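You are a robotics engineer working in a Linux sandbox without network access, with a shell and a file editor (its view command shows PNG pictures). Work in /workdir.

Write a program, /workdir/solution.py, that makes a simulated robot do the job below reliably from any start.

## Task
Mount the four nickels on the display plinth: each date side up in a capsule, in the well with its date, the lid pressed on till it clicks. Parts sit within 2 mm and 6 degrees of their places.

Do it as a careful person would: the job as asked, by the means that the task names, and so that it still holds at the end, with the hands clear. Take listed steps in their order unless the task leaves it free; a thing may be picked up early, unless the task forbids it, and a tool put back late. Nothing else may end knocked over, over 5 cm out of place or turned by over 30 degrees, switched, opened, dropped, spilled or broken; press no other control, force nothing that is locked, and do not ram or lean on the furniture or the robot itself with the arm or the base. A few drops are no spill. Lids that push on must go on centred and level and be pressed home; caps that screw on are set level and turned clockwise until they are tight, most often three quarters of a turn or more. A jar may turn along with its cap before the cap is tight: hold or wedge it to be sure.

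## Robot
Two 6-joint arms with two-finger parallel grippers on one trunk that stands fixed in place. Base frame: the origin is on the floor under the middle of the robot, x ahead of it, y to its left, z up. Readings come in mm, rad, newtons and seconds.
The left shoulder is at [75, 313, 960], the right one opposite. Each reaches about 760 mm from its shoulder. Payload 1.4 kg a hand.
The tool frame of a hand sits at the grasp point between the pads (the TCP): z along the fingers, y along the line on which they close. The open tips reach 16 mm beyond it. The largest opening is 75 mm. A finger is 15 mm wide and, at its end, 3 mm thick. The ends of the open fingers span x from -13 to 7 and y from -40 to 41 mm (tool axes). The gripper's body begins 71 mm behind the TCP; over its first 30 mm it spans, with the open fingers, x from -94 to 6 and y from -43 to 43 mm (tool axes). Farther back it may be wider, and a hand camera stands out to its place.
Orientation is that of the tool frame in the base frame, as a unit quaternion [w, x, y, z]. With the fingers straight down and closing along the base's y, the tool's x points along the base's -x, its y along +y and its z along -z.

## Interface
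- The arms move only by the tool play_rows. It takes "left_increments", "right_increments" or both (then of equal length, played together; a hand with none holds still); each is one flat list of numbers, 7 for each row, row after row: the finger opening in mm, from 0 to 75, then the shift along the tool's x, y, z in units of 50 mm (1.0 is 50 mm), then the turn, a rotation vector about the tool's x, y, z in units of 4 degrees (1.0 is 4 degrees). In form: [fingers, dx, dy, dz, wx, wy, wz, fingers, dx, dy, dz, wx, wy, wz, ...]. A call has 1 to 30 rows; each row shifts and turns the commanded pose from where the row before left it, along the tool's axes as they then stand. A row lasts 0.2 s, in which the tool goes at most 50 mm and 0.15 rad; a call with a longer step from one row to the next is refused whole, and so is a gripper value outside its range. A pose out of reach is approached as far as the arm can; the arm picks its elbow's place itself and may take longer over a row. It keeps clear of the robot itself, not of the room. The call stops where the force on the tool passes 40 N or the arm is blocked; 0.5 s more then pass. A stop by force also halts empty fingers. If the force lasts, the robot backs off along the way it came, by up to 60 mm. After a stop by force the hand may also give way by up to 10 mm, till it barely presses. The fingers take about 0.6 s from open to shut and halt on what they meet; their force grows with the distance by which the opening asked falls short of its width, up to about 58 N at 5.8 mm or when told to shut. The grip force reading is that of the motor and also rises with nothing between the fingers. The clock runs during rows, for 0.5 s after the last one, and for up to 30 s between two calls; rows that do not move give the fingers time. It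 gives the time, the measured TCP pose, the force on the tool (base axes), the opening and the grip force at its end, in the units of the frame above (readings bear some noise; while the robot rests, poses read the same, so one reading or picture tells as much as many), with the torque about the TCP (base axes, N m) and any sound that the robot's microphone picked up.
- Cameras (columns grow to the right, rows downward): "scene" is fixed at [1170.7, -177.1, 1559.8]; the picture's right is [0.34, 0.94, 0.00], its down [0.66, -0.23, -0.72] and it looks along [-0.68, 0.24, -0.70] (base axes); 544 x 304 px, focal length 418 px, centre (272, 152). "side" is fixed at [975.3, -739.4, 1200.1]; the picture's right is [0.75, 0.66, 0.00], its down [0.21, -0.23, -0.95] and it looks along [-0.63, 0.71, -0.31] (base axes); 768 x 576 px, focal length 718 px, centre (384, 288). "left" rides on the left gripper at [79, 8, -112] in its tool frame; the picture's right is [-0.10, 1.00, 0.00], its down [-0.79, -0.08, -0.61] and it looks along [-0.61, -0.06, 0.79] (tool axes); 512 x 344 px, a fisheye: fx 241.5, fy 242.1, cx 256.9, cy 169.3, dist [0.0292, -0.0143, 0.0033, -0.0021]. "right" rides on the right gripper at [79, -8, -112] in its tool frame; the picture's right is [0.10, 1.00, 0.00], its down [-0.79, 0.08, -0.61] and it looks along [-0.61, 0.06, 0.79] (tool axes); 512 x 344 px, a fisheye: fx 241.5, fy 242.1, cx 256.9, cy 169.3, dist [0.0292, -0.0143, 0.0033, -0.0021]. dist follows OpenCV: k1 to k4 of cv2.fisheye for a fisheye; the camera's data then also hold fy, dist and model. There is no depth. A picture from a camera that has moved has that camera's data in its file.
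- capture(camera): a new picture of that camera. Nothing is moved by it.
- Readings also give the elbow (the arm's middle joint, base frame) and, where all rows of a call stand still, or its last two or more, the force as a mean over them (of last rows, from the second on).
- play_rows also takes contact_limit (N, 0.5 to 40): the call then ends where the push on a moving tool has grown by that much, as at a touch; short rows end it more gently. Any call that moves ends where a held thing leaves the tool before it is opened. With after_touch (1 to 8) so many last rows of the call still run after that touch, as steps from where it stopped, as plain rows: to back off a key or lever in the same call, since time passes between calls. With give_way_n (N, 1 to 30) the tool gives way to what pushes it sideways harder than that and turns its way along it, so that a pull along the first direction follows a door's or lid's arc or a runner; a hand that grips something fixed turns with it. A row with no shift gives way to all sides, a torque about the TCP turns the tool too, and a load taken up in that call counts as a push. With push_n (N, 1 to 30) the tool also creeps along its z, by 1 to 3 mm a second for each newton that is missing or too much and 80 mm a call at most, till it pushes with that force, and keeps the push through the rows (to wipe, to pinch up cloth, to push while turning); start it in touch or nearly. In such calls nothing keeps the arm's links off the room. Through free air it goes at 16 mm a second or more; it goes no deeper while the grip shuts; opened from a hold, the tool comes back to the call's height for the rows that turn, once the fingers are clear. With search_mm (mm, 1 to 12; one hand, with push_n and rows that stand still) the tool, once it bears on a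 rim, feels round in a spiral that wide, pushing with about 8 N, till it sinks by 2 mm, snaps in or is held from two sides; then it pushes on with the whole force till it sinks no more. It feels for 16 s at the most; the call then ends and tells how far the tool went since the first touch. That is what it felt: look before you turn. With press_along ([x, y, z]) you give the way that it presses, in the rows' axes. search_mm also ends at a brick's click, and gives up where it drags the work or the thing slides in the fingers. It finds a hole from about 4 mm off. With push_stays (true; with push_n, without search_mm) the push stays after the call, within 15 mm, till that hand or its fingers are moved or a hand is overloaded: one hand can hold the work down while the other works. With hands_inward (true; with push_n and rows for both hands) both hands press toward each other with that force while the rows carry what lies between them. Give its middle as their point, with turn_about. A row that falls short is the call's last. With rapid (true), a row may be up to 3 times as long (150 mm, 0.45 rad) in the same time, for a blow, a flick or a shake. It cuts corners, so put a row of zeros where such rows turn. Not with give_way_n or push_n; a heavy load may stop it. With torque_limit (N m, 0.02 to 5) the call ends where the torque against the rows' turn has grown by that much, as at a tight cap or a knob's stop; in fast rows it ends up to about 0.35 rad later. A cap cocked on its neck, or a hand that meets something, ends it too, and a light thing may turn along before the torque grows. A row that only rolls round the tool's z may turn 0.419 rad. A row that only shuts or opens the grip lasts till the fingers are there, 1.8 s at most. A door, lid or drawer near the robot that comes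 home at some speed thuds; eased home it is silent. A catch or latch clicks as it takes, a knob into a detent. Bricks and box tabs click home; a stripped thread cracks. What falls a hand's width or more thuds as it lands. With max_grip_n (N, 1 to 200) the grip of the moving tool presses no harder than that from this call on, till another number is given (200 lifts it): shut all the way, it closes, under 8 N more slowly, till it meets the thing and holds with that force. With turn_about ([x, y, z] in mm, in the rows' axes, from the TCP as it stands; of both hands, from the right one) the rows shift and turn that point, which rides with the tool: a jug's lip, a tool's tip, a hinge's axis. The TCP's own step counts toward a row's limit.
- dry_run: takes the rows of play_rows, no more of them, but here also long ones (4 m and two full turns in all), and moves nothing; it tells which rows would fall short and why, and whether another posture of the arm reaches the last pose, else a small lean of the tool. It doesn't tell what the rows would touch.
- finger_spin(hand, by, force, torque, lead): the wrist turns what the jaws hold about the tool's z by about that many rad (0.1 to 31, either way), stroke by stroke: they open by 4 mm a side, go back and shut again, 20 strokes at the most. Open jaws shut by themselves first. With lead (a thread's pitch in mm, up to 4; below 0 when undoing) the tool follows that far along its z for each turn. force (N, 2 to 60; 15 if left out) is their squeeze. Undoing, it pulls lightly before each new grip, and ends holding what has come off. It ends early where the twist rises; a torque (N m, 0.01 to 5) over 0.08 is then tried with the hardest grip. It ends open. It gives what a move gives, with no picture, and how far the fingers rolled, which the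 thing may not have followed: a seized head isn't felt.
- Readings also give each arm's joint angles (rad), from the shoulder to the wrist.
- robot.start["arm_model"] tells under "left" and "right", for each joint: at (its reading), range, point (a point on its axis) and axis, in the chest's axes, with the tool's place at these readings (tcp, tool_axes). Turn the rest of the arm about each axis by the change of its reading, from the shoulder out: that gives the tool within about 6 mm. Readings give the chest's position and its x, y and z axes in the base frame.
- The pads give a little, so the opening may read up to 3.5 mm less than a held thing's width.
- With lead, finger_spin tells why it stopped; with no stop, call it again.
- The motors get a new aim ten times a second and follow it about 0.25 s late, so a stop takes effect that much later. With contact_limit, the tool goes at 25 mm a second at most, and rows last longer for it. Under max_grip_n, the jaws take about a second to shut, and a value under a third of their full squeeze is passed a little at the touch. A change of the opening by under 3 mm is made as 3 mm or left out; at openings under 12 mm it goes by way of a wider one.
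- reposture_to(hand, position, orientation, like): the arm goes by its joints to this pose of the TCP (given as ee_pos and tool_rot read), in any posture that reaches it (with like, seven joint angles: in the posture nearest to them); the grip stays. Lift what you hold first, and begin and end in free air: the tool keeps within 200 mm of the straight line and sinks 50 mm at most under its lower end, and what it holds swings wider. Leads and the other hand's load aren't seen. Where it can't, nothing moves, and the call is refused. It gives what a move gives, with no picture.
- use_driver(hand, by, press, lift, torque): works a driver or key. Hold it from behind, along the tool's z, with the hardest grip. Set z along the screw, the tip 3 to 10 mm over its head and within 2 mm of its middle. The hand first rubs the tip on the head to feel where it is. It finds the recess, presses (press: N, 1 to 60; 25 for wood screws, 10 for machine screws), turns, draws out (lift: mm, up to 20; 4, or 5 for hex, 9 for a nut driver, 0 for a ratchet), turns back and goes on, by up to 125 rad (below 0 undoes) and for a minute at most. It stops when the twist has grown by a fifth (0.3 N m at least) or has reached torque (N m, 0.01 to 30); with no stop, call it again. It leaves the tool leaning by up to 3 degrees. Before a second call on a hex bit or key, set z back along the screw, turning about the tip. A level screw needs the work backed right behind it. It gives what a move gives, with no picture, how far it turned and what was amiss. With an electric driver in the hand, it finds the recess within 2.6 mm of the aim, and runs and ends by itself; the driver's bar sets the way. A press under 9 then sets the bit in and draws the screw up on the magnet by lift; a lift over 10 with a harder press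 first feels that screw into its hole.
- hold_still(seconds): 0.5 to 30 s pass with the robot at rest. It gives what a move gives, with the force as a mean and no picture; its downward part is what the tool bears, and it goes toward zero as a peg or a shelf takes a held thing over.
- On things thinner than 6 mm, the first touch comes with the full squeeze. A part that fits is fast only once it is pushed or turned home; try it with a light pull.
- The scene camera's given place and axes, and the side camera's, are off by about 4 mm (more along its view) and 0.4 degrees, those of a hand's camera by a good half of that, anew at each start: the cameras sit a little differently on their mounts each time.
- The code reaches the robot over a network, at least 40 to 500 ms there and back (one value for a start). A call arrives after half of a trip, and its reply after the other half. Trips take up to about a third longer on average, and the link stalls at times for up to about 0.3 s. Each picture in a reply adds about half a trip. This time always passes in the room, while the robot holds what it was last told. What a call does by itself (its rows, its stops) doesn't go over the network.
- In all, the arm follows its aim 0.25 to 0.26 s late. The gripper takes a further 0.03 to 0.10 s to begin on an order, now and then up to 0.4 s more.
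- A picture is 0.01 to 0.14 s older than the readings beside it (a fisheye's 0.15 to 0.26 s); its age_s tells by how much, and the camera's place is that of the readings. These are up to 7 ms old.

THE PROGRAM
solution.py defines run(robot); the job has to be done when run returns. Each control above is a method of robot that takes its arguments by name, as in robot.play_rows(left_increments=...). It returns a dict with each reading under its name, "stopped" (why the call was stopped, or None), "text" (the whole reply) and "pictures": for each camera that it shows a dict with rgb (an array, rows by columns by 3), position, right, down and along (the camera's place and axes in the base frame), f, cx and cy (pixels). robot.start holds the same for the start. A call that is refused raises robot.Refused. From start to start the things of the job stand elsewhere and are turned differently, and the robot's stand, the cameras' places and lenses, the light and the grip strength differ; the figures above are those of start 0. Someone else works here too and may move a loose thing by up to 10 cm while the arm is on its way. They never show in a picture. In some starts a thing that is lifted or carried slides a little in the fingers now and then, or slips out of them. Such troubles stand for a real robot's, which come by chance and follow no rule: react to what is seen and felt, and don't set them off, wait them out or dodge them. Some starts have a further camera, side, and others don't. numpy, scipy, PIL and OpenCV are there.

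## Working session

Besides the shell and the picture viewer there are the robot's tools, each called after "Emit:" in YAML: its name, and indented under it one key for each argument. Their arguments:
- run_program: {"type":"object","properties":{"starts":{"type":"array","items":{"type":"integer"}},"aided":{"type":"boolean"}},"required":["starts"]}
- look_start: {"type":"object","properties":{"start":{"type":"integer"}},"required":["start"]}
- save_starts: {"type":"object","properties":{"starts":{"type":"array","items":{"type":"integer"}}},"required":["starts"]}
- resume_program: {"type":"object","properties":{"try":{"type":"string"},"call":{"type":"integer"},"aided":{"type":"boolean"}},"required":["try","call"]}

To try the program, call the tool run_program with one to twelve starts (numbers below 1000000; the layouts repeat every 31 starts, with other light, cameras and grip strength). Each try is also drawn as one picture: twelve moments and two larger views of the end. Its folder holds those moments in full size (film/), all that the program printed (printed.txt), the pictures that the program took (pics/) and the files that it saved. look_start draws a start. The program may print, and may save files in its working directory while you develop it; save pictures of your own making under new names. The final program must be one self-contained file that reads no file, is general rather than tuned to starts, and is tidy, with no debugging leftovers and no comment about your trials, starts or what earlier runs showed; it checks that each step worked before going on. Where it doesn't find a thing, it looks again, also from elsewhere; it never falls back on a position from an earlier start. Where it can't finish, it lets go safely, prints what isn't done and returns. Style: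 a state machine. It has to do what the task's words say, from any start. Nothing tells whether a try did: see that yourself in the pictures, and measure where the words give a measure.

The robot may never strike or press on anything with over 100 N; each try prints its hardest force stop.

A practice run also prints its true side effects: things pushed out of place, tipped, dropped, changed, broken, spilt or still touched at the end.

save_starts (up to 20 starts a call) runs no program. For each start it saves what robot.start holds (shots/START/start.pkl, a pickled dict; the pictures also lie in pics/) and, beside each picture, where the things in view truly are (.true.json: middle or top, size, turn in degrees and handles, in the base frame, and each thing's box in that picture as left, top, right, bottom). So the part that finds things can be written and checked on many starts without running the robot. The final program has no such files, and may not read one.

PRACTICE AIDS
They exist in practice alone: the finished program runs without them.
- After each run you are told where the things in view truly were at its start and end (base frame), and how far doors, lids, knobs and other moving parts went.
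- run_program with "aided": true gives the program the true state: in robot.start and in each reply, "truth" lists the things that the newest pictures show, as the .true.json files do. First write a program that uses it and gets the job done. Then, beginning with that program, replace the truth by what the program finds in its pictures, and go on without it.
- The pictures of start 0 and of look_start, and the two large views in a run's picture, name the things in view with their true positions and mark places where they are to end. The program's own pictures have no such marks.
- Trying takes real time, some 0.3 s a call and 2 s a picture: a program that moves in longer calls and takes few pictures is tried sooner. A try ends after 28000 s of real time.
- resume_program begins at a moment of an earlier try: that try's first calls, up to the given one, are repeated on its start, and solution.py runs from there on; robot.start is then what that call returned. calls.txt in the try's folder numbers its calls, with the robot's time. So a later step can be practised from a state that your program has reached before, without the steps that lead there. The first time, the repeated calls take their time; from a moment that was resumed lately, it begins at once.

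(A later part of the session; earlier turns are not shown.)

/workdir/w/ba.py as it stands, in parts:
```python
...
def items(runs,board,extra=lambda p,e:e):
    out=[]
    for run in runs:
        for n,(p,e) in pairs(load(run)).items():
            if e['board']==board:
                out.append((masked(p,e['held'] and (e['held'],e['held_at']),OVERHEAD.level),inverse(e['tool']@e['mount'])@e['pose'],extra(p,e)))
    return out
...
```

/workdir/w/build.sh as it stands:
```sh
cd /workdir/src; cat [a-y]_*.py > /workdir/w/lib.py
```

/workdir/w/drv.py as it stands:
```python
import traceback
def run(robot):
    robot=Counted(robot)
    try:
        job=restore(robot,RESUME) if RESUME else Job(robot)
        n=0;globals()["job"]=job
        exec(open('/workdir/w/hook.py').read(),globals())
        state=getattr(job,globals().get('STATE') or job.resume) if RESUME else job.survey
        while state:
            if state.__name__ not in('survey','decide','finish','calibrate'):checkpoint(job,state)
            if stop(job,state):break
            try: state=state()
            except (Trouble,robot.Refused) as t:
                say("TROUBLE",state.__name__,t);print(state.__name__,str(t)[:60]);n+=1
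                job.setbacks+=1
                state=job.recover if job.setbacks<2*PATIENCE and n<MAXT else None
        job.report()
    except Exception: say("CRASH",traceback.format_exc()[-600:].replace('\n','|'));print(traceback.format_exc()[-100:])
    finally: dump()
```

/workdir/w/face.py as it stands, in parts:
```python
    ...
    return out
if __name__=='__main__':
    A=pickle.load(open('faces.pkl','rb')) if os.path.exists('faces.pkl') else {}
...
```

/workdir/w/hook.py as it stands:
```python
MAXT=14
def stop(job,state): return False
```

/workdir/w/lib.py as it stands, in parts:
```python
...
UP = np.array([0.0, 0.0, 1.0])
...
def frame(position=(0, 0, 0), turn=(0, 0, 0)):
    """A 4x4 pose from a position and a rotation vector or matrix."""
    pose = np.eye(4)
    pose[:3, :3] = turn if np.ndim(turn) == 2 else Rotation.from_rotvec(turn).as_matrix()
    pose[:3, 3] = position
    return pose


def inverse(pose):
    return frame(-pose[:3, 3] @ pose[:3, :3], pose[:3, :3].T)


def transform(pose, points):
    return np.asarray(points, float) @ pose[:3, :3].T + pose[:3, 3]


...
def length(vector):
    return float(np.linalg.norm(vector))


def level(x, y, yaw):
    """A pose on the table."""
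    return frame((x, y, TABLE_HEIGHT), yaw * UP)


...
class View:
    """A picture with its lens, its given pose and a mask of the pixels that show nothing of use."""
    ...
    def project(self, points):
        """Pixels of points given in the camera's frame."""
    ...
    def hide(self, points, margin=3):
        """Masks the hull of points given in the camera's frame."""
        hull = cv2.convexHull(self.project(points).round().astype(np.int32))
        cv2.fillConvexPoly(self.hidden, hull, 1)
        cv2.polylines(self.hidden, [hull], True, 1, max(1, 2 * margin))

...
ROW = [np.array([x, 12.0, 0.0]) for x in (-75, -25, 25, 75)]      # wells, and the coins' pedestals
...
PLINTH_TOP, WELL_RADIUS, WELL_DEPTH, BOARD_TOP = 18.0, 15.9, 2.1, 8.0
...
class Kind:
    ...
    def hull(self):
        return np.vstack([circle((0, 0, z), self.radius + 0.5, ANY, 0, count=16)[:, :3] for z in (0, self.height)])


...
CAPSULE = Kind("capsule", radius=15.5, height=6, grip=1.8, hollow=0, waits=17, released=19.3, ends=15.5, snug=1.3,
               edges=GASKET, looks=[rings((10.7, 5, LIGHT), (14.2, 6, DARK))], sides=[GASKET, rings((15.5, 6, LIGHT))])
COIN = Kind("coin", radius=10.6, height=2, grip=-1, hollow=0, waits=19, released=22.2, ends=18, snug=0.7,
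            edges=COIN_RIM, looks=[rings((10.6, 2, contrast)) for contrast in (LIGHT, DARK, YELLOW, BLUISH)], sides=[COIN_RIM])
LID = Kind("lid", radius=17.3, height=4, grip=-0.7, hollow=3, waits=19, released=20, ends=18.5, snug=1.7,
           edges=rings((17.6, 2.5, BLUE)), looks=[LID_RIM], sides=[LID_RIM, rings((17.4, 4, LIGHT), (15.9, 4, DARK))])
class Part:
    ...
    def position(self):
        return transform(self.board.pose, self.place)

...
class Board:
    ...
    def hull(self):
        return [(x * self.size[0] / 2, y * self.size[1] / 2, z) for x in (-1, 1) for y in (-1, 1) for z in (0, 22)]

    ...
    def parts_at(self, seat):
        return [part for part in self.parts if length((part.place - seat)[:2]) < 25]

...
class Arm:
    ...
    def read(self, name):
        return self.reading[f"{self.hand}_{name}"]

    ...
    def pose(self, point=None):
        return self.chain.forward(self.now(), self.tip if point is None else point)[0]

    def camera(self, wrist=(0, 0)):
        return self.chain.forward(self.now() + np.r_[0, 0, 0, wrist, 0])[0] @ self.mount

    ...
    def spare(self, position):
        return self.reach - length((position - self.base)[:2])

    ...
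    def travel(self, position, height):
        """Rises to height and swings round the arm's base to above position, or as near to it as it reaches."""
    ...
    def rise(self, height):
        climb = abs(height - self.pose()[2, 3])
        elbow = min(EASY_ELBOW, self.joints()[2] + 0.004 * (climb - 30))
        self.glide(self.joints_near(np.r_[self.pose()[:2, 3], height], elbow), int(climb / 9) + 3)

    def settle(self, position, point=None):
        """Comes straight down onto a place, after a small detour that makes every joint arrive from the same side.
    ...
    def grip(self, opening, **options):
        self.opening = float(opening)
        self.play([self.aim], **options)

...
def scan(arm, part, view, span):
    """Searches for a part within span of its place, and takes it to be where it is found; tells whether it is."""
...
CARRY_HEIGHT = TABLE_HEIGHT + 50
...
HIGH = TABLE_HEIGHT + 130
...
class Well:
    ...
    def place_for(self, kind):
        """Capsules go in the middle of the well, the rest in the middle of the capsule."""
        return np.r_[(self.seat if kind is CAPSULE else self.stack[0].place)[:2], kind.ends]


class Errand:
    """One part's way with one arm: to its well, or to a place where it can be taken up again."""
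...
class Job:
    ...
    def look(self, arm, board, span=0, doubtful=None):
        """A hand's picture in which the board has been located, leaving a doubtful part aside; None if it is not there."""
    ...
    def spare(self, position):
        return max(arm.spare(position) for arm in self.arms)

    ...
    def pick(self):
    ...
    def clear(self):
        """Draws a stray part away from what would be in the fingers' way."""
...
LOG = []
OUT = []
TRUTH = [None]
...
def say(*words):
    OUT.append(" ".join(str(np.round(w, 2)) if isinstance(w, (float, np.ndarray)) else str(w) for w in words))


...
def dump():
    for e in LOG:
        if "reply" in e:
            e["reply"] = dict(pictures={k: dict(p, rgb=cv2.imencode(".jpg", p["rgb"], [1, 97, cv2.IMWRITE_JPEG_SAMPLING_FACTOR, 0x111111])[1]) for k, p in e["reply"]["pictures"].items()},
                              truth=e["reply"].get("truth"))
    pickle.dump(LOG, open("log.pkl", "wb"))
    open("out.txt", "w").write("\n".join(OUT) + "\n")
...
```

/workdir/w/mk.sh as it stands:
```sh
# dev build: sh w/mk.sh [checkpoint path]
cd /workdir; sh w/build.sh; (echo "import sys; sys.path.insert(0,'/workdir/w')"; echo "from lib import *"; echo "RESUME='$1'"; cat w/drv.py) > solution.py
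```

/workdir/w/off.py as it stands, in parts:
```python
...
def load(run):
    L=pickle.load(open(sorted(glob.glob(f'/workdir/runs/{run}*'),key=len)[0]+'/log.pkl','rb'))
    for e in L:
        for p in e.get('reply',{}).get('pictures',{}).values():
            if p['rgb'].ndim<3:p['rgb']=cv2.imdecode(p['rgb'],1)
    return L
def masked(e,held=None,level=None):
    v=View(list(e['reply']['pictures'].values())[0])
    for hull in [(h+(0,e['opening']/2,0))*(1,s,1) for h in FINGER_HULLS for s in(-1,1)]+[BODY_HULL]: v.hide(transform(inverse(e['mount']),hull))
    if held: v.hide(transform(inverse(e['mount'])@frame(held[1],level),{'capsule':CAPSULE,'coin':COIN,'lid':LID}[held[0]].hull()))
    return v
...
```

View /workdir/w/m.png

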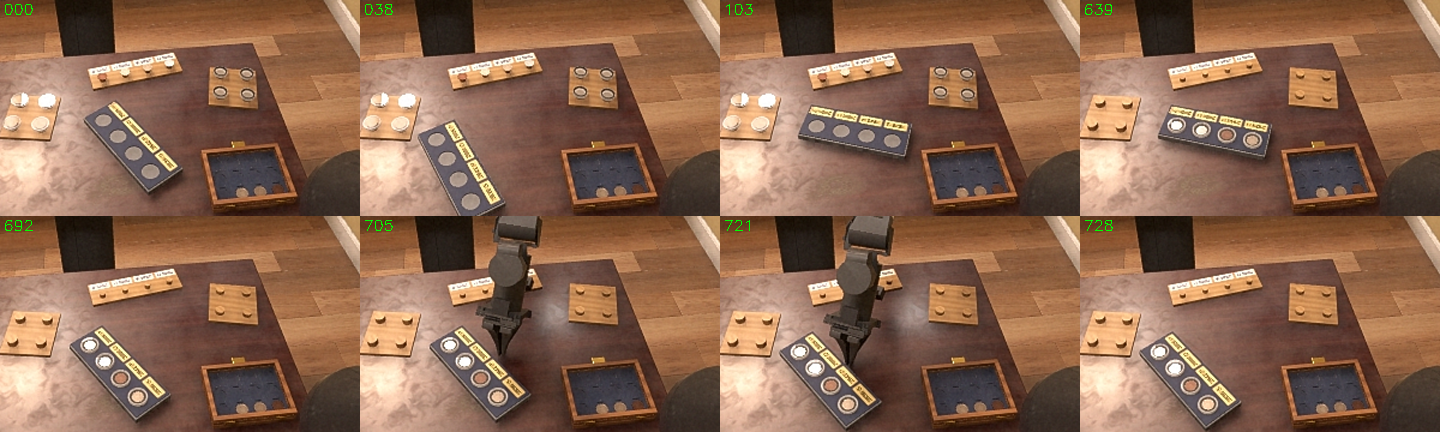

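```bash
cd /workdir; cat > w/hook_gather.py <<'E'
MAXT=14
def _things():
    t=TRUTH[0];return t['things'] if isinstance(t,dict) else t
def gather():
    rnd=np.random.default_rng(int(abs(job.arms[0].read('ee_pos')[0])*100))
    parts=job.parts();rnd.shuffle(parts)
    parts.sort(key=lambda p:p.kind is not COIN)
    used=[]
    for part in parts:
        arm=max(job.arms,key=lambda a:a.spare(part.position()))
        if arm.spare(part.position())<5: continue
        job.errand=Errand(arm,part,job.wells[0],job.plinth,job.wells[0].place_for(CAPSULE))
        try:
            job.pick()
            for _ in range(300):
                b=[job.plinth,job.plinth,job.coin_board,part.board][rnd.integers(4)]
                if rnd.random()<0.2 and b.posts:
                    vac=[p for p in b.posts if not b.parts_at(p)]
                    if not vac: continue
                    a=rnd.uniform(0,7);q=vac[rnd.integers(len(vac))]+(b.post_radius+rnd.uniform(1,6))*np.array([np.cos(a),np.sin(a),0])
                else:
                    k=int(rnd.random()<0.7);q=np.r_[rnd.uniform(-1,1,2)*b.size/2,0];q[k]=rnd.choice([-1,1])*(b.size[k]/2+rnd.uniform(0.5,0.6*part.kind.radius))
                q=transform(b.pose,q)
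                if arm.spare(q)>25 and q[0]>345 and all(length((q-u)[:2])>45 for u in used+[p.position() for p in job.parts()]):break
            arm.travel(q,CARRY_HEIGHT);job.look(arm,b,60)
            for _ in range(2): arm.settle(np.r_[q[:2],CARRY_HEIGHT],arm.held_at)
            arm.held=None;arm.grip(part.kind.gape);arm.opening=75.
            arm.travel(q+np.r_[rnd.normal(0,8,2),0],HIGH-40);job.look(arm,job.table,28)
            key={"capsule":"coin capsule","coin":" nickel","lid":"capsule lid"}[part.kind.name]
            c=[x for x in _things() if key in x['name'] and all(length((x['centre']-u)[:2])>4 for u in used+[p.position() for p in job.parts()])]
            if not c: say('LOST');continue
            x=min(c,key=lambda x:length((x['centre']-q)[:2]));pos=np.array(x['centre']);used.append(pos)
            def note(tag):
                LOG.append(dict(kind='sample',tag=tag,n=sum(e['kind']=='picture' for e in LOG)-1,part=part.kind.name,truth=x,camera=arm.camera(),mount=arm.mount,opening=arm.read('opening'),
                    boards={b.name:b.pose.copy() for b in job.boards},known=[(p.board.name,p.kind.name,p.place.copy()) for p in job.parts()],others=list(used[:-1]),tip=arm.pose(),things=_things()))
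            note('first');print(part.kind.name[:3],b.name[:3],x.get('tilt'),int(pos[2]-760),end='; ')
            if arm.spare(pos)>0 and pos[0]>310:
                arm.opening=part.kind.gape;arm.travel(pos,CARRY_HEIGHT);job.look(arm,job.table,28);note('low')
        except (Trouble,robot_.Refused) as t:
            say('TROUBLE',t);arm.held=None;arm.grip(60);arm.rise(CARRY_HEIGHT)
robot_=job.robot
def stop(job,state):
    if state.__name__=='decide':
        gather();return True
E
cp w/hook_gather.py w/hook.py; sh w/mk.sh
```

```text
(no output)
```

Emit:
run_program:
  starts: [1,16,24,57,41,27]
  aided: true

```text
start 1: the program ran to its end; ended at 635 s after 288 calls; force stops 0; side effects: none; picture: runs/057_start1/film.png
truly, at the start (base frame, mm): display plinth middle [489.0, -5.0, 769.0], turned -90.0 degrees; coin capsule middle [351.0, 230.0, 780.0], turned -107.0 degrees; old nickel middle [334.0, 20.0, 780.0], turned -104.0 degrees; coin capsule middle [334.0, 176.0, 780.0], turned -107.0 degrees; dark war nickel middle [362.0, -76.0, 780.0], turned -79.0 degrees; coin capsule middle [408.0, 212.0, 780.0], turned -107.0 degrees; shiny nickel middle [321.0, 68.0, 780.0], turned -54.0 degrees; coin capsule middle [391.0, 158.0, 780.0], turned -107.0 degrees; modern nickel middle [348.0, -28.0, 780.0], turned -29.0 degrees; capsule lid middle [359.0, -171.0, 781.0], turned -101.0 degrees; capsule lid middle [348.0, -226.0, 781.0], turned -101.0 degrees; capsule lid middle [418.0, -182.0, 781.0], turned -101.0 degrees; capsule lid middle [407.0, -237.0, 781.0], turned -101.0 degrees; lid board middle [383.0, -204.0, 771.0], turned -101.0 degrees; find board middle [330.0, -7.0, 769.0], turned -74.0 degrees; capsule board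 middle [371.0, 194.0, 768.0], turned -107.0 degrees
truly, at the end (base frame, mm): display plinth middle [489.0, -5.0, 769.0], turned -90.0 degrees; coin capsule middle [419.0, -104.0, 763.0], turned -51.0 degrees; old nickel middle [381.0, -19.0, 761.0], turned -77.0 degrees; coin capsule middle [374.0, 32.0, 763.0], turned -118.0 degrees; dark war nickel middle [365.0, -79.0, 780.0], turned -82.0 degrees; coin capsule middle [459.0, 105.0, 774.0], turned -130.0 degrees; shiny nickel middle [405.0, 51.0, 761.0], turned -43.0 degrees; coin capsule middle [561.0, 6.0, 763.0], turned -70.0 degrees; modern nickel middle [517.0, -187.0, 761.0], turned -58.0 degrees; capsule lid middle [452.0, -55.0, 780.0], turned -86.0 degrees; capsule lid middle [471.0, -112.0, 776.0], turned -75.0 degrees; capsule lid middle [366.0, -290.0, 762.0], turned -116.0 degrees; capsule lid middle [444.0, -10.0, 774.0], turned -75.0 degrees; lid board middle [383.0, -204.0, 771.0], turned -101.0 degrees; find board middle [330.0, -7.0, 769.0], turned -74.0 degrees; nickel middle [694.0, -387.0, 763.0], turned -15.0 degrees
truly, parts that move: coin case lid turns from 0 (shut) to 105 (open) degrees: -0 at the start, -0 to -0 on the way, -0 at the end; scale power button slides from 0 (shut) to 2 (open) mm: -0 at the start, -0 to -0 on the way, -0 at the end; scale tare button slides from 0 (shut) to 2 (open) mm: -0 at the start, -0 to -0 on the way, -0 at the end
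coi pli 0 1; coi pli 180 1; coi coi 0 20; coi pli 0 1; cap pli 180 3; lid pli 44 14; lid pli 0 20; cap pli 180 3; lid pli 57 16; cap coi 0 3; cap pli 54 14; lid lid 0 2; Not done: well 1 has no capsule.
Not done: well 2 has no capsule.
Not done: well 3 has no capsule.
Not done: well 4 has no capsule.

start 16: the program ran to its end; ended at 557 s after 271 calls; force stops 0; side effects: none; picture: runs/057_start16/film.png
truly, at the start (base frame, mm): display plinth middle [473.0, 94.0, 769.0], turned -100.0 degrees; coin capsule middle [326.0, 342.0, 780.0], turned -91.0 degrees; old nickel middle [325.0, 130.0, 780.0], turned -119.0 degrees; coin capsule middle [325.0, 286.0, 780.0], turned -91.0 degrees; dark war nickel middle [327.0, 30.0, 780.0], turned -94.0 degrees; coin capsule middle [386.0, 341.0, 780.0], turned -91.0 degrees; shiny nickel middle [324.0, 180.0, 780.0], turned -69.0 degrees; coin capsule middle [385.0, 285.0, 780.0], turned -91.0 degrees; modern nickel middle [326.0, 80.0, 780.0], turned -44.0 degrees; capsule lid middle [418.0, -103.0, 781.0], turned -92.0 degrees; capsule lid middle [417.0, -159.0, 781.0], turned -92.0 degrees; capsule lid middle [478.0, -104.0, 781.0], turned -92.0 degrees; capsule lid middle [477.0, -160.0, 781.0], turned -92.0 degrees; find board middle [313.0, 105.0, 769.0], turned -89.0 degrees; capsule board middle [356.0, 314.0, 768.0], turned -91.0 degrees; coin case lid middle [619.0, 285.0, 785.0], turned to -0.0 degrees (shut 0.0, open 105.0)
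truly, at the end (base frame, mm): display plinth middle [473.0, 94.0, 769.0], turned -100.0 degrees; coin capsule middle [518.0, 197.0, 774.0], turned -105.0 degrees; old nickel middle [430.0, -51.0, 761.0], turned 100.0 degrees; coin capsule middle [428.0, 117.0, 772.0], turned -104.0 degrees; dark war nickel middle [350.0, 110.0, 766.0], turned -84.0 degrees; coin capsule middle [493.0, -29.0, 776.0], turned -179.0 degrees; shiny nickel middle [366.0, 73.0, 761.0], turned -100.0 degrees; coin capsule middle [465.0, 209.0, 773.0], turned -95.0 degrees; modern nickel middle [444.0, -69.0, 761.0], turned -33.0 degrees; capsule lid middle [360.0, 18.0, 767.0], turned -73.0 degrees; capsule lid middle [347.0, -146.0, 762.0], turned -93.0 degrees; capsule lid middle [358.0, -105.0, 762.0], turned -89.0 degrees; capsule lid middle [424.0, -9.0, 773.0], turned -44.0 degrees; capsule board middle [356.0, 314.0, 768.0], turned -91.0 degrees; find board middle [313.0, 105.0, 769.0], turned -89.0 degrees; coin case lid middle [619.0, 285.0, 785.0], turned to -0.0 degrees (shut 0.0, open 105.0)
truly, parts that move: coin case lid turns from 0 (shut) to 105 (open) degrees: -0 at the start, -0 to -0 on the way, -0 at the end; scale power button slides from 0 (shut) to 2 (open) mm: -0 at the start, -0 to -0 on the way, -0 at the end; scale tare button slides from 0 (shut) to 2 (open) mm: -0 at the start, -0 to -0 on the way, -0 at the end
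coi pli 0 1; coi pli 180 1; coi coi 180 1; coi coi 29 6; lid coi 15 7; lid lid 0 2; cap pli 43 12; lid lid 180 2; cap pli 56 14; cap pli 90 16; lid pli 40 13; cap pli 45 13; Not done: well 1 has no capsule.
Not done: well 2 has no capsule.
Not done: well 3 has no capsule.
Not done: well 4 has no capsule.

start 24: the program ran to its end; ended at 579 s after 288 calls; force stops 0; side effects: none; picture: runs/057_start24/film.png
truly, at the start (base frame, mm): display plinth middle [535.0, 114.0, 769.0], turned -85.0 degrees; coin capsule middle [399.0, 348.0, 780.0], turned -114.0 degrees; old nickel middle [405.0, 139.0, 780.0], turned -119.0 degrees; coin capsule middle [376.0, 297.0, 780.0], turned -114.0 degrees; dark war nickel middle [407.0, 39.0, 780.0], turned -94.0 degrees; coin capsule middle [453.0, 323.0, 780.0], turned -114.0 degrees; shiny nickel middle [404.0, 189.0, 780.0], turned -69.0 degrees; coin capsule middle [430.0, 272.0, 780.0], turned -114.0 degrees; modern nickel middle [406.0, 89.0, 780.0], turned -44.0 degrees; capsule lid middle [389.0, -40.0, 781.0], turned -102.0 degrees; capsule lid middle [378.0, -95.0, 781.0], turned -102.0 degrees; capsule lid middle [448.0, -52.0, 781.0], turned -102.0 degrees; capsule lid middle [437.0, -107.0, 781.0], turned -102.0 degrees; find board middle [393.0, 114.0, 769.0], turned -89.0 degrees; capsule board middle [414.0, 310.0, 768.0], turned -114.0 degrees; lid board middle [413.0, -74.0, 771.0], turned -102.0 degrees
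truly, at the end (base frame, mm): display plinth middle [535.0, 114.0, 769.0], turned -85.0 degrees; coin capsule middle [596.0, 218.0, 763.0], turned -125.0 degrees; old nickel middle [444.0, 187.0, 761.0], turned -61.0 degrees; coin capsule middle [391.0, 146.0, 778.0], turned -118.0 degrees; dark war nickel middle [512.0, 260.0, 761.0], turned 77.0 degrees; coin capsule middle [489.0, 244.0, 763.0], turned 137.0 degrees; shiny nickel middle [437.0, 106.0, 761.0], turned 100.0 degrees; coin capsule middle [576.0, 144.0, 775.0], turned -100.0 degrees; modern nickel middle [501.0, 289.0, 761.0], turned 0.0 degrees; capsule lid middle [357.0, 118.0, 768.0], turned -83.0 degrees; capsule lid middle [523.0, 11.0, 780.0], turned -98.0 degrees; capsule lid middle [444.0, 64.0, 762.0], turned -88.0 degrees; capsule lid middle [440.0, 4.0, 762.0], turned -80.0 degrees; lid board middle [413.0, -74.0, 771.0], turned -102.0 degrees; find board middle [393.0, 114.0, 769.0], turned -89.0 degrees; scale power button middle [778.0, -2.0, 775.0], slid to -0.0 (shut 0.0, open 2.0)
truly, parts that move: coin case lid turns from 0 (shut) to 105 (open) degrees: -0 at the start, -0 to -0 on the way, -0 at the end; scale tare button slides from 0 (shut) to 2 (open) mm: -0 at the start, -0 to -0 on the way, -0 at the end; scale power button slides from 0 (shut) to 2 (open) mm: -0 at the start, -0 to -0 on the way, -0 at the end
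coi pli 180 1; coi pli 0 1; coi pli 0 1; coi pli 180 1; cap coi 30 18; lid coi 0 2; cap pli 180 3; lid coi 0 2; cap pli 66 15; lid coi 22 8; cap pli 0 3; lid pli 0 20; Not done: well 1 has no capsule.
Not done: well 2 has no capsule.
Not done: well 3 has no capsule.
Not done: well 4 has no capsule.

start 57: the program ran to its end; ended at 630 s after 297 calls; force stops 0; side effects: none; picture: runs/057_start57/film.png
truly, at the start (base frame, mm): display plinth middle [521.0, -12.0, 769.0], turned -178.0 degrees; coin capsule middle [375.0, 223.0, 780.0], turned -83.0 degrees; old nickel middle [341.0, 41.0, 780.0], turned -101.0 degrees; coin capsule middle [382.0, 167.0, 780.0], turned -83.0 degrees; dark war nickel middle [372.0, -54.0, 780.0], turned -76.0 degrees; coin capsule middle [434.0, 230.0, 780.0], turned -83.0 degrees; shiny nickel middle [325.0, 89.0, 780.0], turned -51.0 degrees; coin capsule middle [441.0, 175.0, 780.0], turned -83.0 degrees; modern nickel middle [357.0, -6.0, 780.0], turned -26.0 degrees; capsule lid middle [406.0, -177.0, 781.0], turned -76.0 degrees; capsule lid middle [419.0, -231.0, 781.0], turned -76.0 degrees; capsule lid middle [464.0, -162.0, 781.0], turned -76.0 degrees; capsule lid middle [477.0, -216.0, 781.0], turned -76.0 degrees; find board middle [337.0, 14.0, 769.0], turned -71.0 degrees; capsule board middle [408.0, 199.0, 768.0], turned -83.0 degrees; lid board middle [441.0, -196.0, 771.0], turned -76.0 degrees
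truly, at the end (base frame, mm): display plinth middle [521.0, -12.0, 769.0], turned -178.0 degrees; coin capsule middle [443.0, 62.0, 763.0], turned -39.0 degrees; old nickel middle [362.0, -88.0, 767.0], turned -125.0 degrees; coin capsule middle [512.0, 56.0, 763.0], turned 89.0 degrees; dark war nickel middle [540.0, -140.0, 761.0], turned 85.0 degrees; coin capsule middle [380.0, 275.0, 763.0], turned 96.0 degrees; shiny nickel middle [385.0, -22.0, 767.0], turned -105.0 degrees; coin capsule middle [433.0, -68.0, 771.0], turned -108.0 degrees; modern nickel middle [477.0, -44.0, 779.0], turned -17.0 degrees; capsule lid middle [362.0, -246.0, 762.0], turned -87.0 degrees; capsule lid middle [431.0, 20.0, 780.0], turned -35.0 degrees; capsule lid middle [410.0, 46.0, 762.0], turned -47.0 degrees; capsule lid middle [351.0, 86.0, 768.0], turned -35.0 degrees; capsule board middle [408.0, 199.0, 768.0], turned -83.0 degrees; coin case lid middle [619.0, 185.0, 785.0], turned to -0.0 degrees (shut 0.0, open 105.0); coin case middle [620.0, 185.0, 770.0], turned -90.0 degrees
truly, parts that move: coin case lid turns from 0 (shut) to 105 (open) degrees: -0 at the start, -0 to -0 on the way, -0 at the end; scale tare button slides from 0 (shut) to 2 (open) mm: -0 at the start, -0 to -0 on the way, -0 at the end; scale power button slides from 0 (shut) to 2 (open) mm: -0 at the start, -0 to -0 on the way, -0 at the end
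coi pli 0 19; coi pli 180 1; coi coi 33 7; coi pli 145 7; cap pli 180 3; lid pli 13 20; lid coi 22 8; cap pli 33 11; lid coi 0 2; cap cap 0 20; lid lid 0 2; cap cap 180 3; Not done: well 1 has no capsule.
Not done: well 2 has no capsule.
Not done: well 3 has no capsule.
Not done: well 4 has no capsule.

start 41: the program ran to its end; ended at 591 s after 282 calls; force stops 0; side effects: none; picture: runs/057_start41/film.png
truly, at the start (base frame, mm): display plinth middle [511.0, 64.0, 769.0], turned 169.0 degrees; coin capsule middle [451.0, 270.0, 780.0], turned -104.0 degrees; old nickel middle [340.0, 78.0, 780.0], turned -127.0 degrees; coin capsule middle [437.0, 216.0, 780.0], turned -104.0 degrees; dark war nickel middle [327.0, -21.0, 780.0], turned -102.0 degrees; coin capsule middle [509.0, 256.0, 780.0], turned -104.0 degrees; shiny nickel middle [346.0, 128.0, 780.0], turned -77.0 degrees; coin capsule middle [495.0, 201.0, 780.0], turned -104.0 degrees; modern nickel middle [334.0, 29.0, 780.0], turned -52.0 degrees; capsule lid middle [420.0, -80.0, 781.0], turned -81.0 degrees; capsule lid middle [429.0, -135.0, 781.0], turned -81.0 degrees; capsule lid middle [479.0, -70.0, 781.0], turned -81.0 degrees; capsule lid middle [488.0, -125.0, 781.0], turned -81.0 degrees; find board middle [325.0, 55.0, 769.0], turned -97.0 degrees; capsule board middle [473.0, 236.0, 768.0], turned -104.0 degrees; lid board middle [454.0, -102.0, 771.0], turned -81.0 degrees
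truly, at the end (base frame, mm): display plinth middle [511.0, 64.0, 769.0], turned 169.0 degrees; coin capsule middle [400.0, 275.0, 763.0], turned -48.0 degrees; old nickel middle [516.0, -66.0, 761.0], turned 115.0 degrees; coin capsule middle [454.0, 125.0, 776.0], turned 169.0 degrees; dark war nickel middle [366.0, 156.0, 766.0], turned -85.0 degrees; coin capsule middle [403.0, 99.0, 773.0], turned -129.0 degrees; shiny nickel middle [443.0, 179.0, 761.0], turned 48.0 degrees; coin capsule middle [560.0, 121.0, 763.0], turned 89.0 degrees; modern nickel middle [552.0, 165.0, 761.0], turned 40.0 degrees; capsule lid middle [485.0, 33.0, 780.0], turned -75.0 degrees; capsule lid middle [411.0, -58.0, 773.0], turned -37.0 degrees; capsule lid middle [498.0, -203.0, 762.0], turned 101.0 degrees; capsule lid middle [458.0, -174.0, 762.0], turned -97.0 degrees; capsule board middle [473.0, 236.0, 768.0], turned -104.0 degrees; find board middle [325.0, 55.0, 769.0], turned -97.0 degrees; coin case lid middle [619.0, 235.0, 785.0], turned to -0.0 degrees (shut 0.0, open 105.0)
truly, parts that move: coin case lid turns from 0 (shut) to 105 (open) degrees: -0 at the start, -0 to -0 on the way, -0 at the end; scale power button slides from 0 (shut) to 2 (open) mm: -0 at the start, -0 to -0 on the way, -0 at the end; scale tare button slides from 0 (shut) to 2 (open) mm: -0 at the start, -0 to -0 on the way, -0 at the end
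coi pli 180 1; coi pli 180 1; coi coi 30 6; coi pli 0 1; lid lid 0 21; cap pli 45 13; cap cap 0 3; cap pli 180 3; lid lid 180 2; lid pli 0 20; lid lid 43 13; cap pli 90 16; Not done: well 1 has no capsule.
Not done: well 2 has no capsule.
Not done: well 3 has no capsule.
Not done: well 4 has no capsule.

start 27: the program ran to its end; ended at 556 s after 266 calls; force stops 0; side effects: none; picture: runs/057_start27/film.png
truly, at the start (base frame, mm): display plinth middle [561.0, 99.0, 769.0], turned -87.0 degrees; coin capsule middle [519.0, 336.0, 780.0], turned -111.0 degrees; old nickel middle [471.0, 135.0, 780.0], turned -126.0 degrees; coin capsule middle [499.0, 283.0, 780.0], turned -111.0 degrees; dark war nickel middle [461.0, 36.0, 780.0], turned -101.0 degrees; coin capsule middle [575.0, 314.0, 780.0], turned -111.0 degrees; shiny nickel middle [476.0, 185.0, 780.0], turned -76.0 degrees; coin capsule middle [556.0, 262.0, 780.0], turned -111.0 degrees; modern nickel middle [466.0, 85.0, 780.0], turned -51.0 degrees; capsule lid middle [514.0, -94.0, 781.0], turned -112.0 degrees; capsule lid middle [493.0, -146.0, 781.0], turned -112.0 degrees; capsule lid middle [569.0, -117.0, 781.0], turned -112.0 degrees; capsule lid middle [548.0, -168.0, 781.0], turned -112.0 degrees; capsule board middle [537.0, 299.0, 768.0], turned -111.0 degrees; lid board middle [531.0, -131.0, 771.0], turned -112.0 degrees
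truly, at the end (base frame, mm): display plinth middle [561.0, 99.0, 769.0], turned -87.0 degrees; coin capsule middle [455.0, 307.0, 763.0], turned -114.0 degrees; old nickel middle [652.0, 197.0, 761.0], turned -112.0 degrees; coin capsule middle [606.0, 174.0, 772.0], turned -112.0 degrees; dark war nickel middle [460.0, -8.0, 761.0], turned 91.0 degrees; coin capsule middle [595.0, 225.0, 763.0], turned 137.0 degrees; shiny nickel middle [415.0, 50.0, 767.0], turned -93.0 degrees; coin capsule middle [390.0, 129.0, 763.0], turned -46.0 degrees; modern nickel middle [482.0, 33.0, 767.0], turned -133.0 degrees; capsule lid middle [493.0, -68.0, 767.0], turned -102.0 degrees; capsule lid middle [539.0, -9.0, 775.0], turned -106.0 degrees; capsule lid middle [481.0, -176.0, 767.0], turned -108.0 degrees; capsule lid middle [573.0, -63.0, 762.0], turned -104.0 degrees; lid board middle [531.0, -131.0, 771.0], turned -112.0 degrees; find board middle [456.0, 112.0, 769.0], turned -96.0 degrees; scale tare button middle [828.0, -58.0, 775.0], slid to -0.0 (shut 0.0, open 2.0)
truly, parts that move: scale pan slides from 0 (shut) to 3 (open) mm: 0 at the start, 0 to 0 on the way, 0 at the end; coin case lid turns from 0 (shut) to 105 (open) degrees: -0 at the start, -0 to -0 on the way, -0 at the end; scale tare button slides from 0 (shut) to 2 (open) mm: -0 at the start, -0 to -0 on the way, -0 at the end; scale power button slides from 0 (shut) to 2 (open) mm: -0 at the start, -0 to -0 on the way, -0 at the end
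coi coi 180 1; coi pli 143 7; coi coi 34 7; coi pli 0 1; cap pli 43 12; lid lid 16 7; cap cap 0 3; lid pli 49 15; lid lid 17 7; cap pli 180 3; cap coi 180 3; lid lid 0 2; Not done: well 1 has no capsule.
Not done: well 2 has no capsule.
Not done: well 3 has no capsule.
Not done: well 4 has no capsule.
```

```bash
cd /workdir/w; cat > samples.py <<'E'
from off import *
def samples(runs='057'):
    out=[]
    for d in sorted(glob.glob(f'/workdir/runs/{runs}*')):
        L=load(d.split('/')[-1]);P=[e for e in L if e['kind']=='picture']
        for e in L:
            if e['kind']=='sample': e['pic']=P[e['n']];e['run']=d[-7:];out.append(e)
    return out
if __name__=='__main__':
    S=samples();pickle.dump(S,open('samples.pkl','wb'));T=[]
    for i,e in enumerate(S):
        if e['tag']=='low' and 10<e['truth']['tilt']<170:
            v=View(list(e['pic']['reply']['pictures'].values())[0])
            p=v.project(transform(inverse(e['camera']),e['truth']['centre']))
            im=cv2.getRectSubPix(v.lens['rgb'][...,::-1].copy(),(100,100),tuple(map(float,p)));im=cv2.resize(im,None,fx=1.7,fy=1.7,interpolation=cv2.INTER_CUBIC)
            cv2.putText(im,f"{i} {e['part'][:3]} {e['truth']['tilt']}",(3,14),0,.5,(0,255,0));T.append(im)
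    while len(T)%8:T.append(T[0]*0)
    cv2.imwrite('m.png',np.vstack([np.hstack(T[i:i+8]) for i in range(0,len(T),8)]));print(len(S))
E
python samples.py
```

```text
143
```

View /workdir/w/m.png

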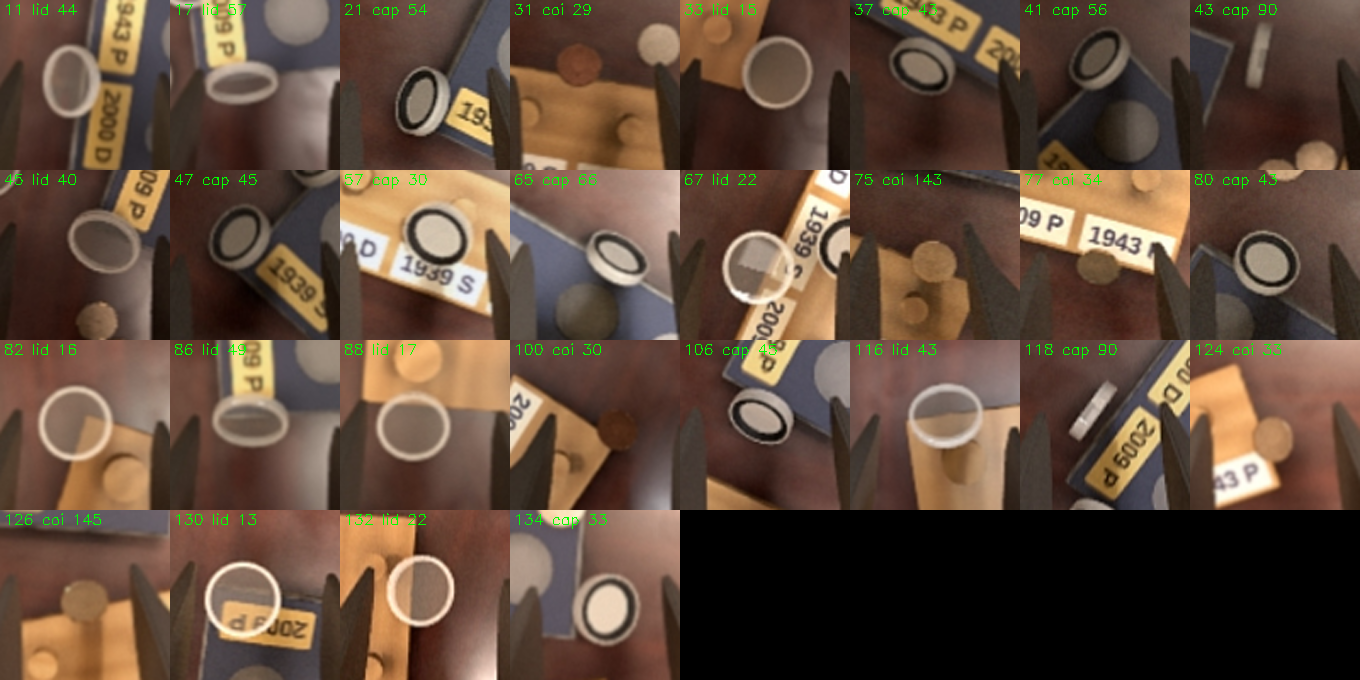

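```bash
cd /workdir/w; cat > evs.py <<'E'
# stray detection on the gathered samples: python evs.py [module with overrides]
from off import *
import lib,multiprocessing as mp,collections
S=pickle.load(open('samples.pkl','rb'))
K={'capsule':CAPSULE,'coin':COIN,'lid':LID}
class A:
    def __init__(s,c):s.c=c
    def camera(s):return s.c
def setup(e):
    B={n:Board(n) for n in e['boards']}
    for n,b in B.items():b.pose=e['boards'][n];b.parts=[]
    for n,k,p in e['known']:B[n].parts.append(Part(K[k],B[n],p))
    t=Board('table');t.pose=level(0,0,0)
    v=masked(dict(e['pic'],opening=e['opening'],mount=e['mount']));ci=inverse(e['camera'])
    # shift between truth and belief, from the boards that truth lists
    names={'display plinth':'plinth','find board':'coin','lid board':'lid','capsule board':'capsule'}
    c=np.array(e['truth']['centre']);sh=[(length((np.array(x['centre'])-c)[:2]),(B[names[x['name']]].pose[:3,3]-x['centre'])*(1,1,0)) for x in e['things'] if x['name'] in names]
    sh=min(sh,key=lambda a:a[0])[1] if sh else np.zeros(3)
    for o in e['others']: v.hide(transform(ci@frame(o+sh-3*UP),LID.hull()),2)
    return B,t,v,ci,c+sh
def hideknown(B,v,ci,span):
    known=[(p.board,p.place,p.kind) for b in B.values() for p in b.parts]+[(B['lid'],p-COIN.height*UP,COIN) for p in B['lid'].posts]
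    known+=[(B['plinth'],s+CAPSULE.ends*UP,CAPSULE) for s in ROW if span>30]
    for b,p,k in known:v.hide(transform(ci@b.pose@frame(p),k.hull()),2)
def one(a):
    i,kind,neg=a;e=S[i];B,t,v,ci,c=setup(e);r=np.random.default_rng(i);span=(75 if neg else 28) if e['tag']=='first' else 25
    hideknown(B,v,ci,span)
    if neg: v.hide(transform(ci@frame(c-3*UP),K[e['part']].hull()*(1.15,1.15,1)),3)
    p=Part(K[kind],t,(*(c[:2]+r.normal(0,5,2)),BOARD_TOP if e['tag']=='first' else max(0,c[2]-762)));lib.OUT.clear()
    ok=lib.scan(A(e['camera']),p,v,span)
    ray=transform(ci,p.position()+K[kind].height/2*UP);tr=transform(ci,c);err=length(np.cross(ray/length(ray),tr))
    return i,kind,neg,ok,err,p.position()[2]+K[kind].height/2-c[2],p.flipped,getattr(p,'lean',None),p.position(),list(lib.OUT)
if __name__=='__main__':
    lib.trace=lambda *a:None
    jobs=[(i,e['part'],False) for i,e in enumerate(S)]+[(i,k,True) for i,e in enumerate(S) for k in K]
    R=mp.Pool(8).map(one,jobs);pickle.dump(R,open('evs.pkl','wb'))
    C=collections.defaultdict(list)
    for i,kind,neg,ok,err,dz,fl,lean,pos,_ in R:
        e=S[i];t=e['truth']['tilt']
        if neg:C['false',kind,e['tag']].append(i if ok else None)
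        else:C['miss',kind,e['tag'],'lean' if 10<t<170 else 'flat'].append(None if ok and err<8 else f"{i}{'!' if ok else ''}:{t}")
    for k in sorted(C):print(*k,f"{sum(x is not None for x in C[k])}/{len(C[k])}",*[x for x in C[k] if x is not None][:14])
E
nproc; time python evs.py
```

```text
2
false capsule first 3/72 44 78 125
false capsule low 2/71 114 120
false coin first 11/72 4 8 10 12 14 66 95 99 107 125 137
false coin low 0/71
false lid first 1/72 111
false lid low 0/71
miss capsule first flat 1/13 137:0
miss capsule first lean 8/11 20:54 36:43 40!:56 42:90 46:45 64!:66 105:45 117:90
miss capsule low flat 1/13 138:0
miss capsule low lean 9/11 21:54 37:43 41:56 43:90 47:45 57:30 65:66 106:45 118:90
miss coin first flat 5/18 24:0 48!:180 52!:0 97:180 121!:180
miss coin first lean 4/6 30:29 99:30 123:33 125:145
miss coin low flat 1/17 5:0
miss coin low lean 5/6 31:29 77:34 100:30 124:33 126:145
miss lid first flat 1/13 103:0
miss lid first lean 6/11 10:44 16:57 44:40 85:49 115:43 129!:13
miss lid low flat 1/13 104:0
miss lid low lean 5/11 11:44 17:57 45:40 86:49 116:43
real	0m22.866s
user	0m39.953s
sys	0m4.899s
```

```bash
cd /workdir/w; cat > shs.py <<'E'
# python shs.py spec... ; spec = index (true place) or index+kind letter for a false sighting (c coin, k capsule, l lid) or index+'!' for the found place
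from evs import *
R=pickle.load(open('evs.pkl','rb'));T=[]
for a in sys.argv[1:]:
    i=int(a.rstrip('ckl!'));e=S[i];B,t,v,ci,c=setup(e)
    if a[-1] in 'ckl':c=[r for r in R if r[0]==i and r[2] and r[1]=={'c':'coin','k':'capsule','l':'lid'}[a[-1]]][0][8]
    if a[-1]=='!':c=[r for r in R if r[0]==i and not r[2]][0][8]
    p=v.project(transform(ci,c));im=cv2.getRectSubPix(v.lens['rgb'][...,::-1].copy(),(64,64),tuple(map(float,p)));im=cv2.resize(im,None,fx=2.2,fy=2.2,interpolation=cv2.INTER_CUBIC)
    cv2.putText(im,a,(3,14),0,.5,(0,255,0));T.append(im)
while len(T)%10:T.append(T[0]*0)
cv2.imwrite('m.png',np.vstack([np.hstack(T[i:i+10]) for i in range(0,len(T),10)]))
E
python shs.py 4c 8c 10c 12c 14c 66c 95c 99c 107c 125c 137c 44k 78k 125k 114k 120k 111l 24 48 '48!' 52 '52!' 97 121 '121!' 5 137 103 30 99
```

```text
(no output)
```

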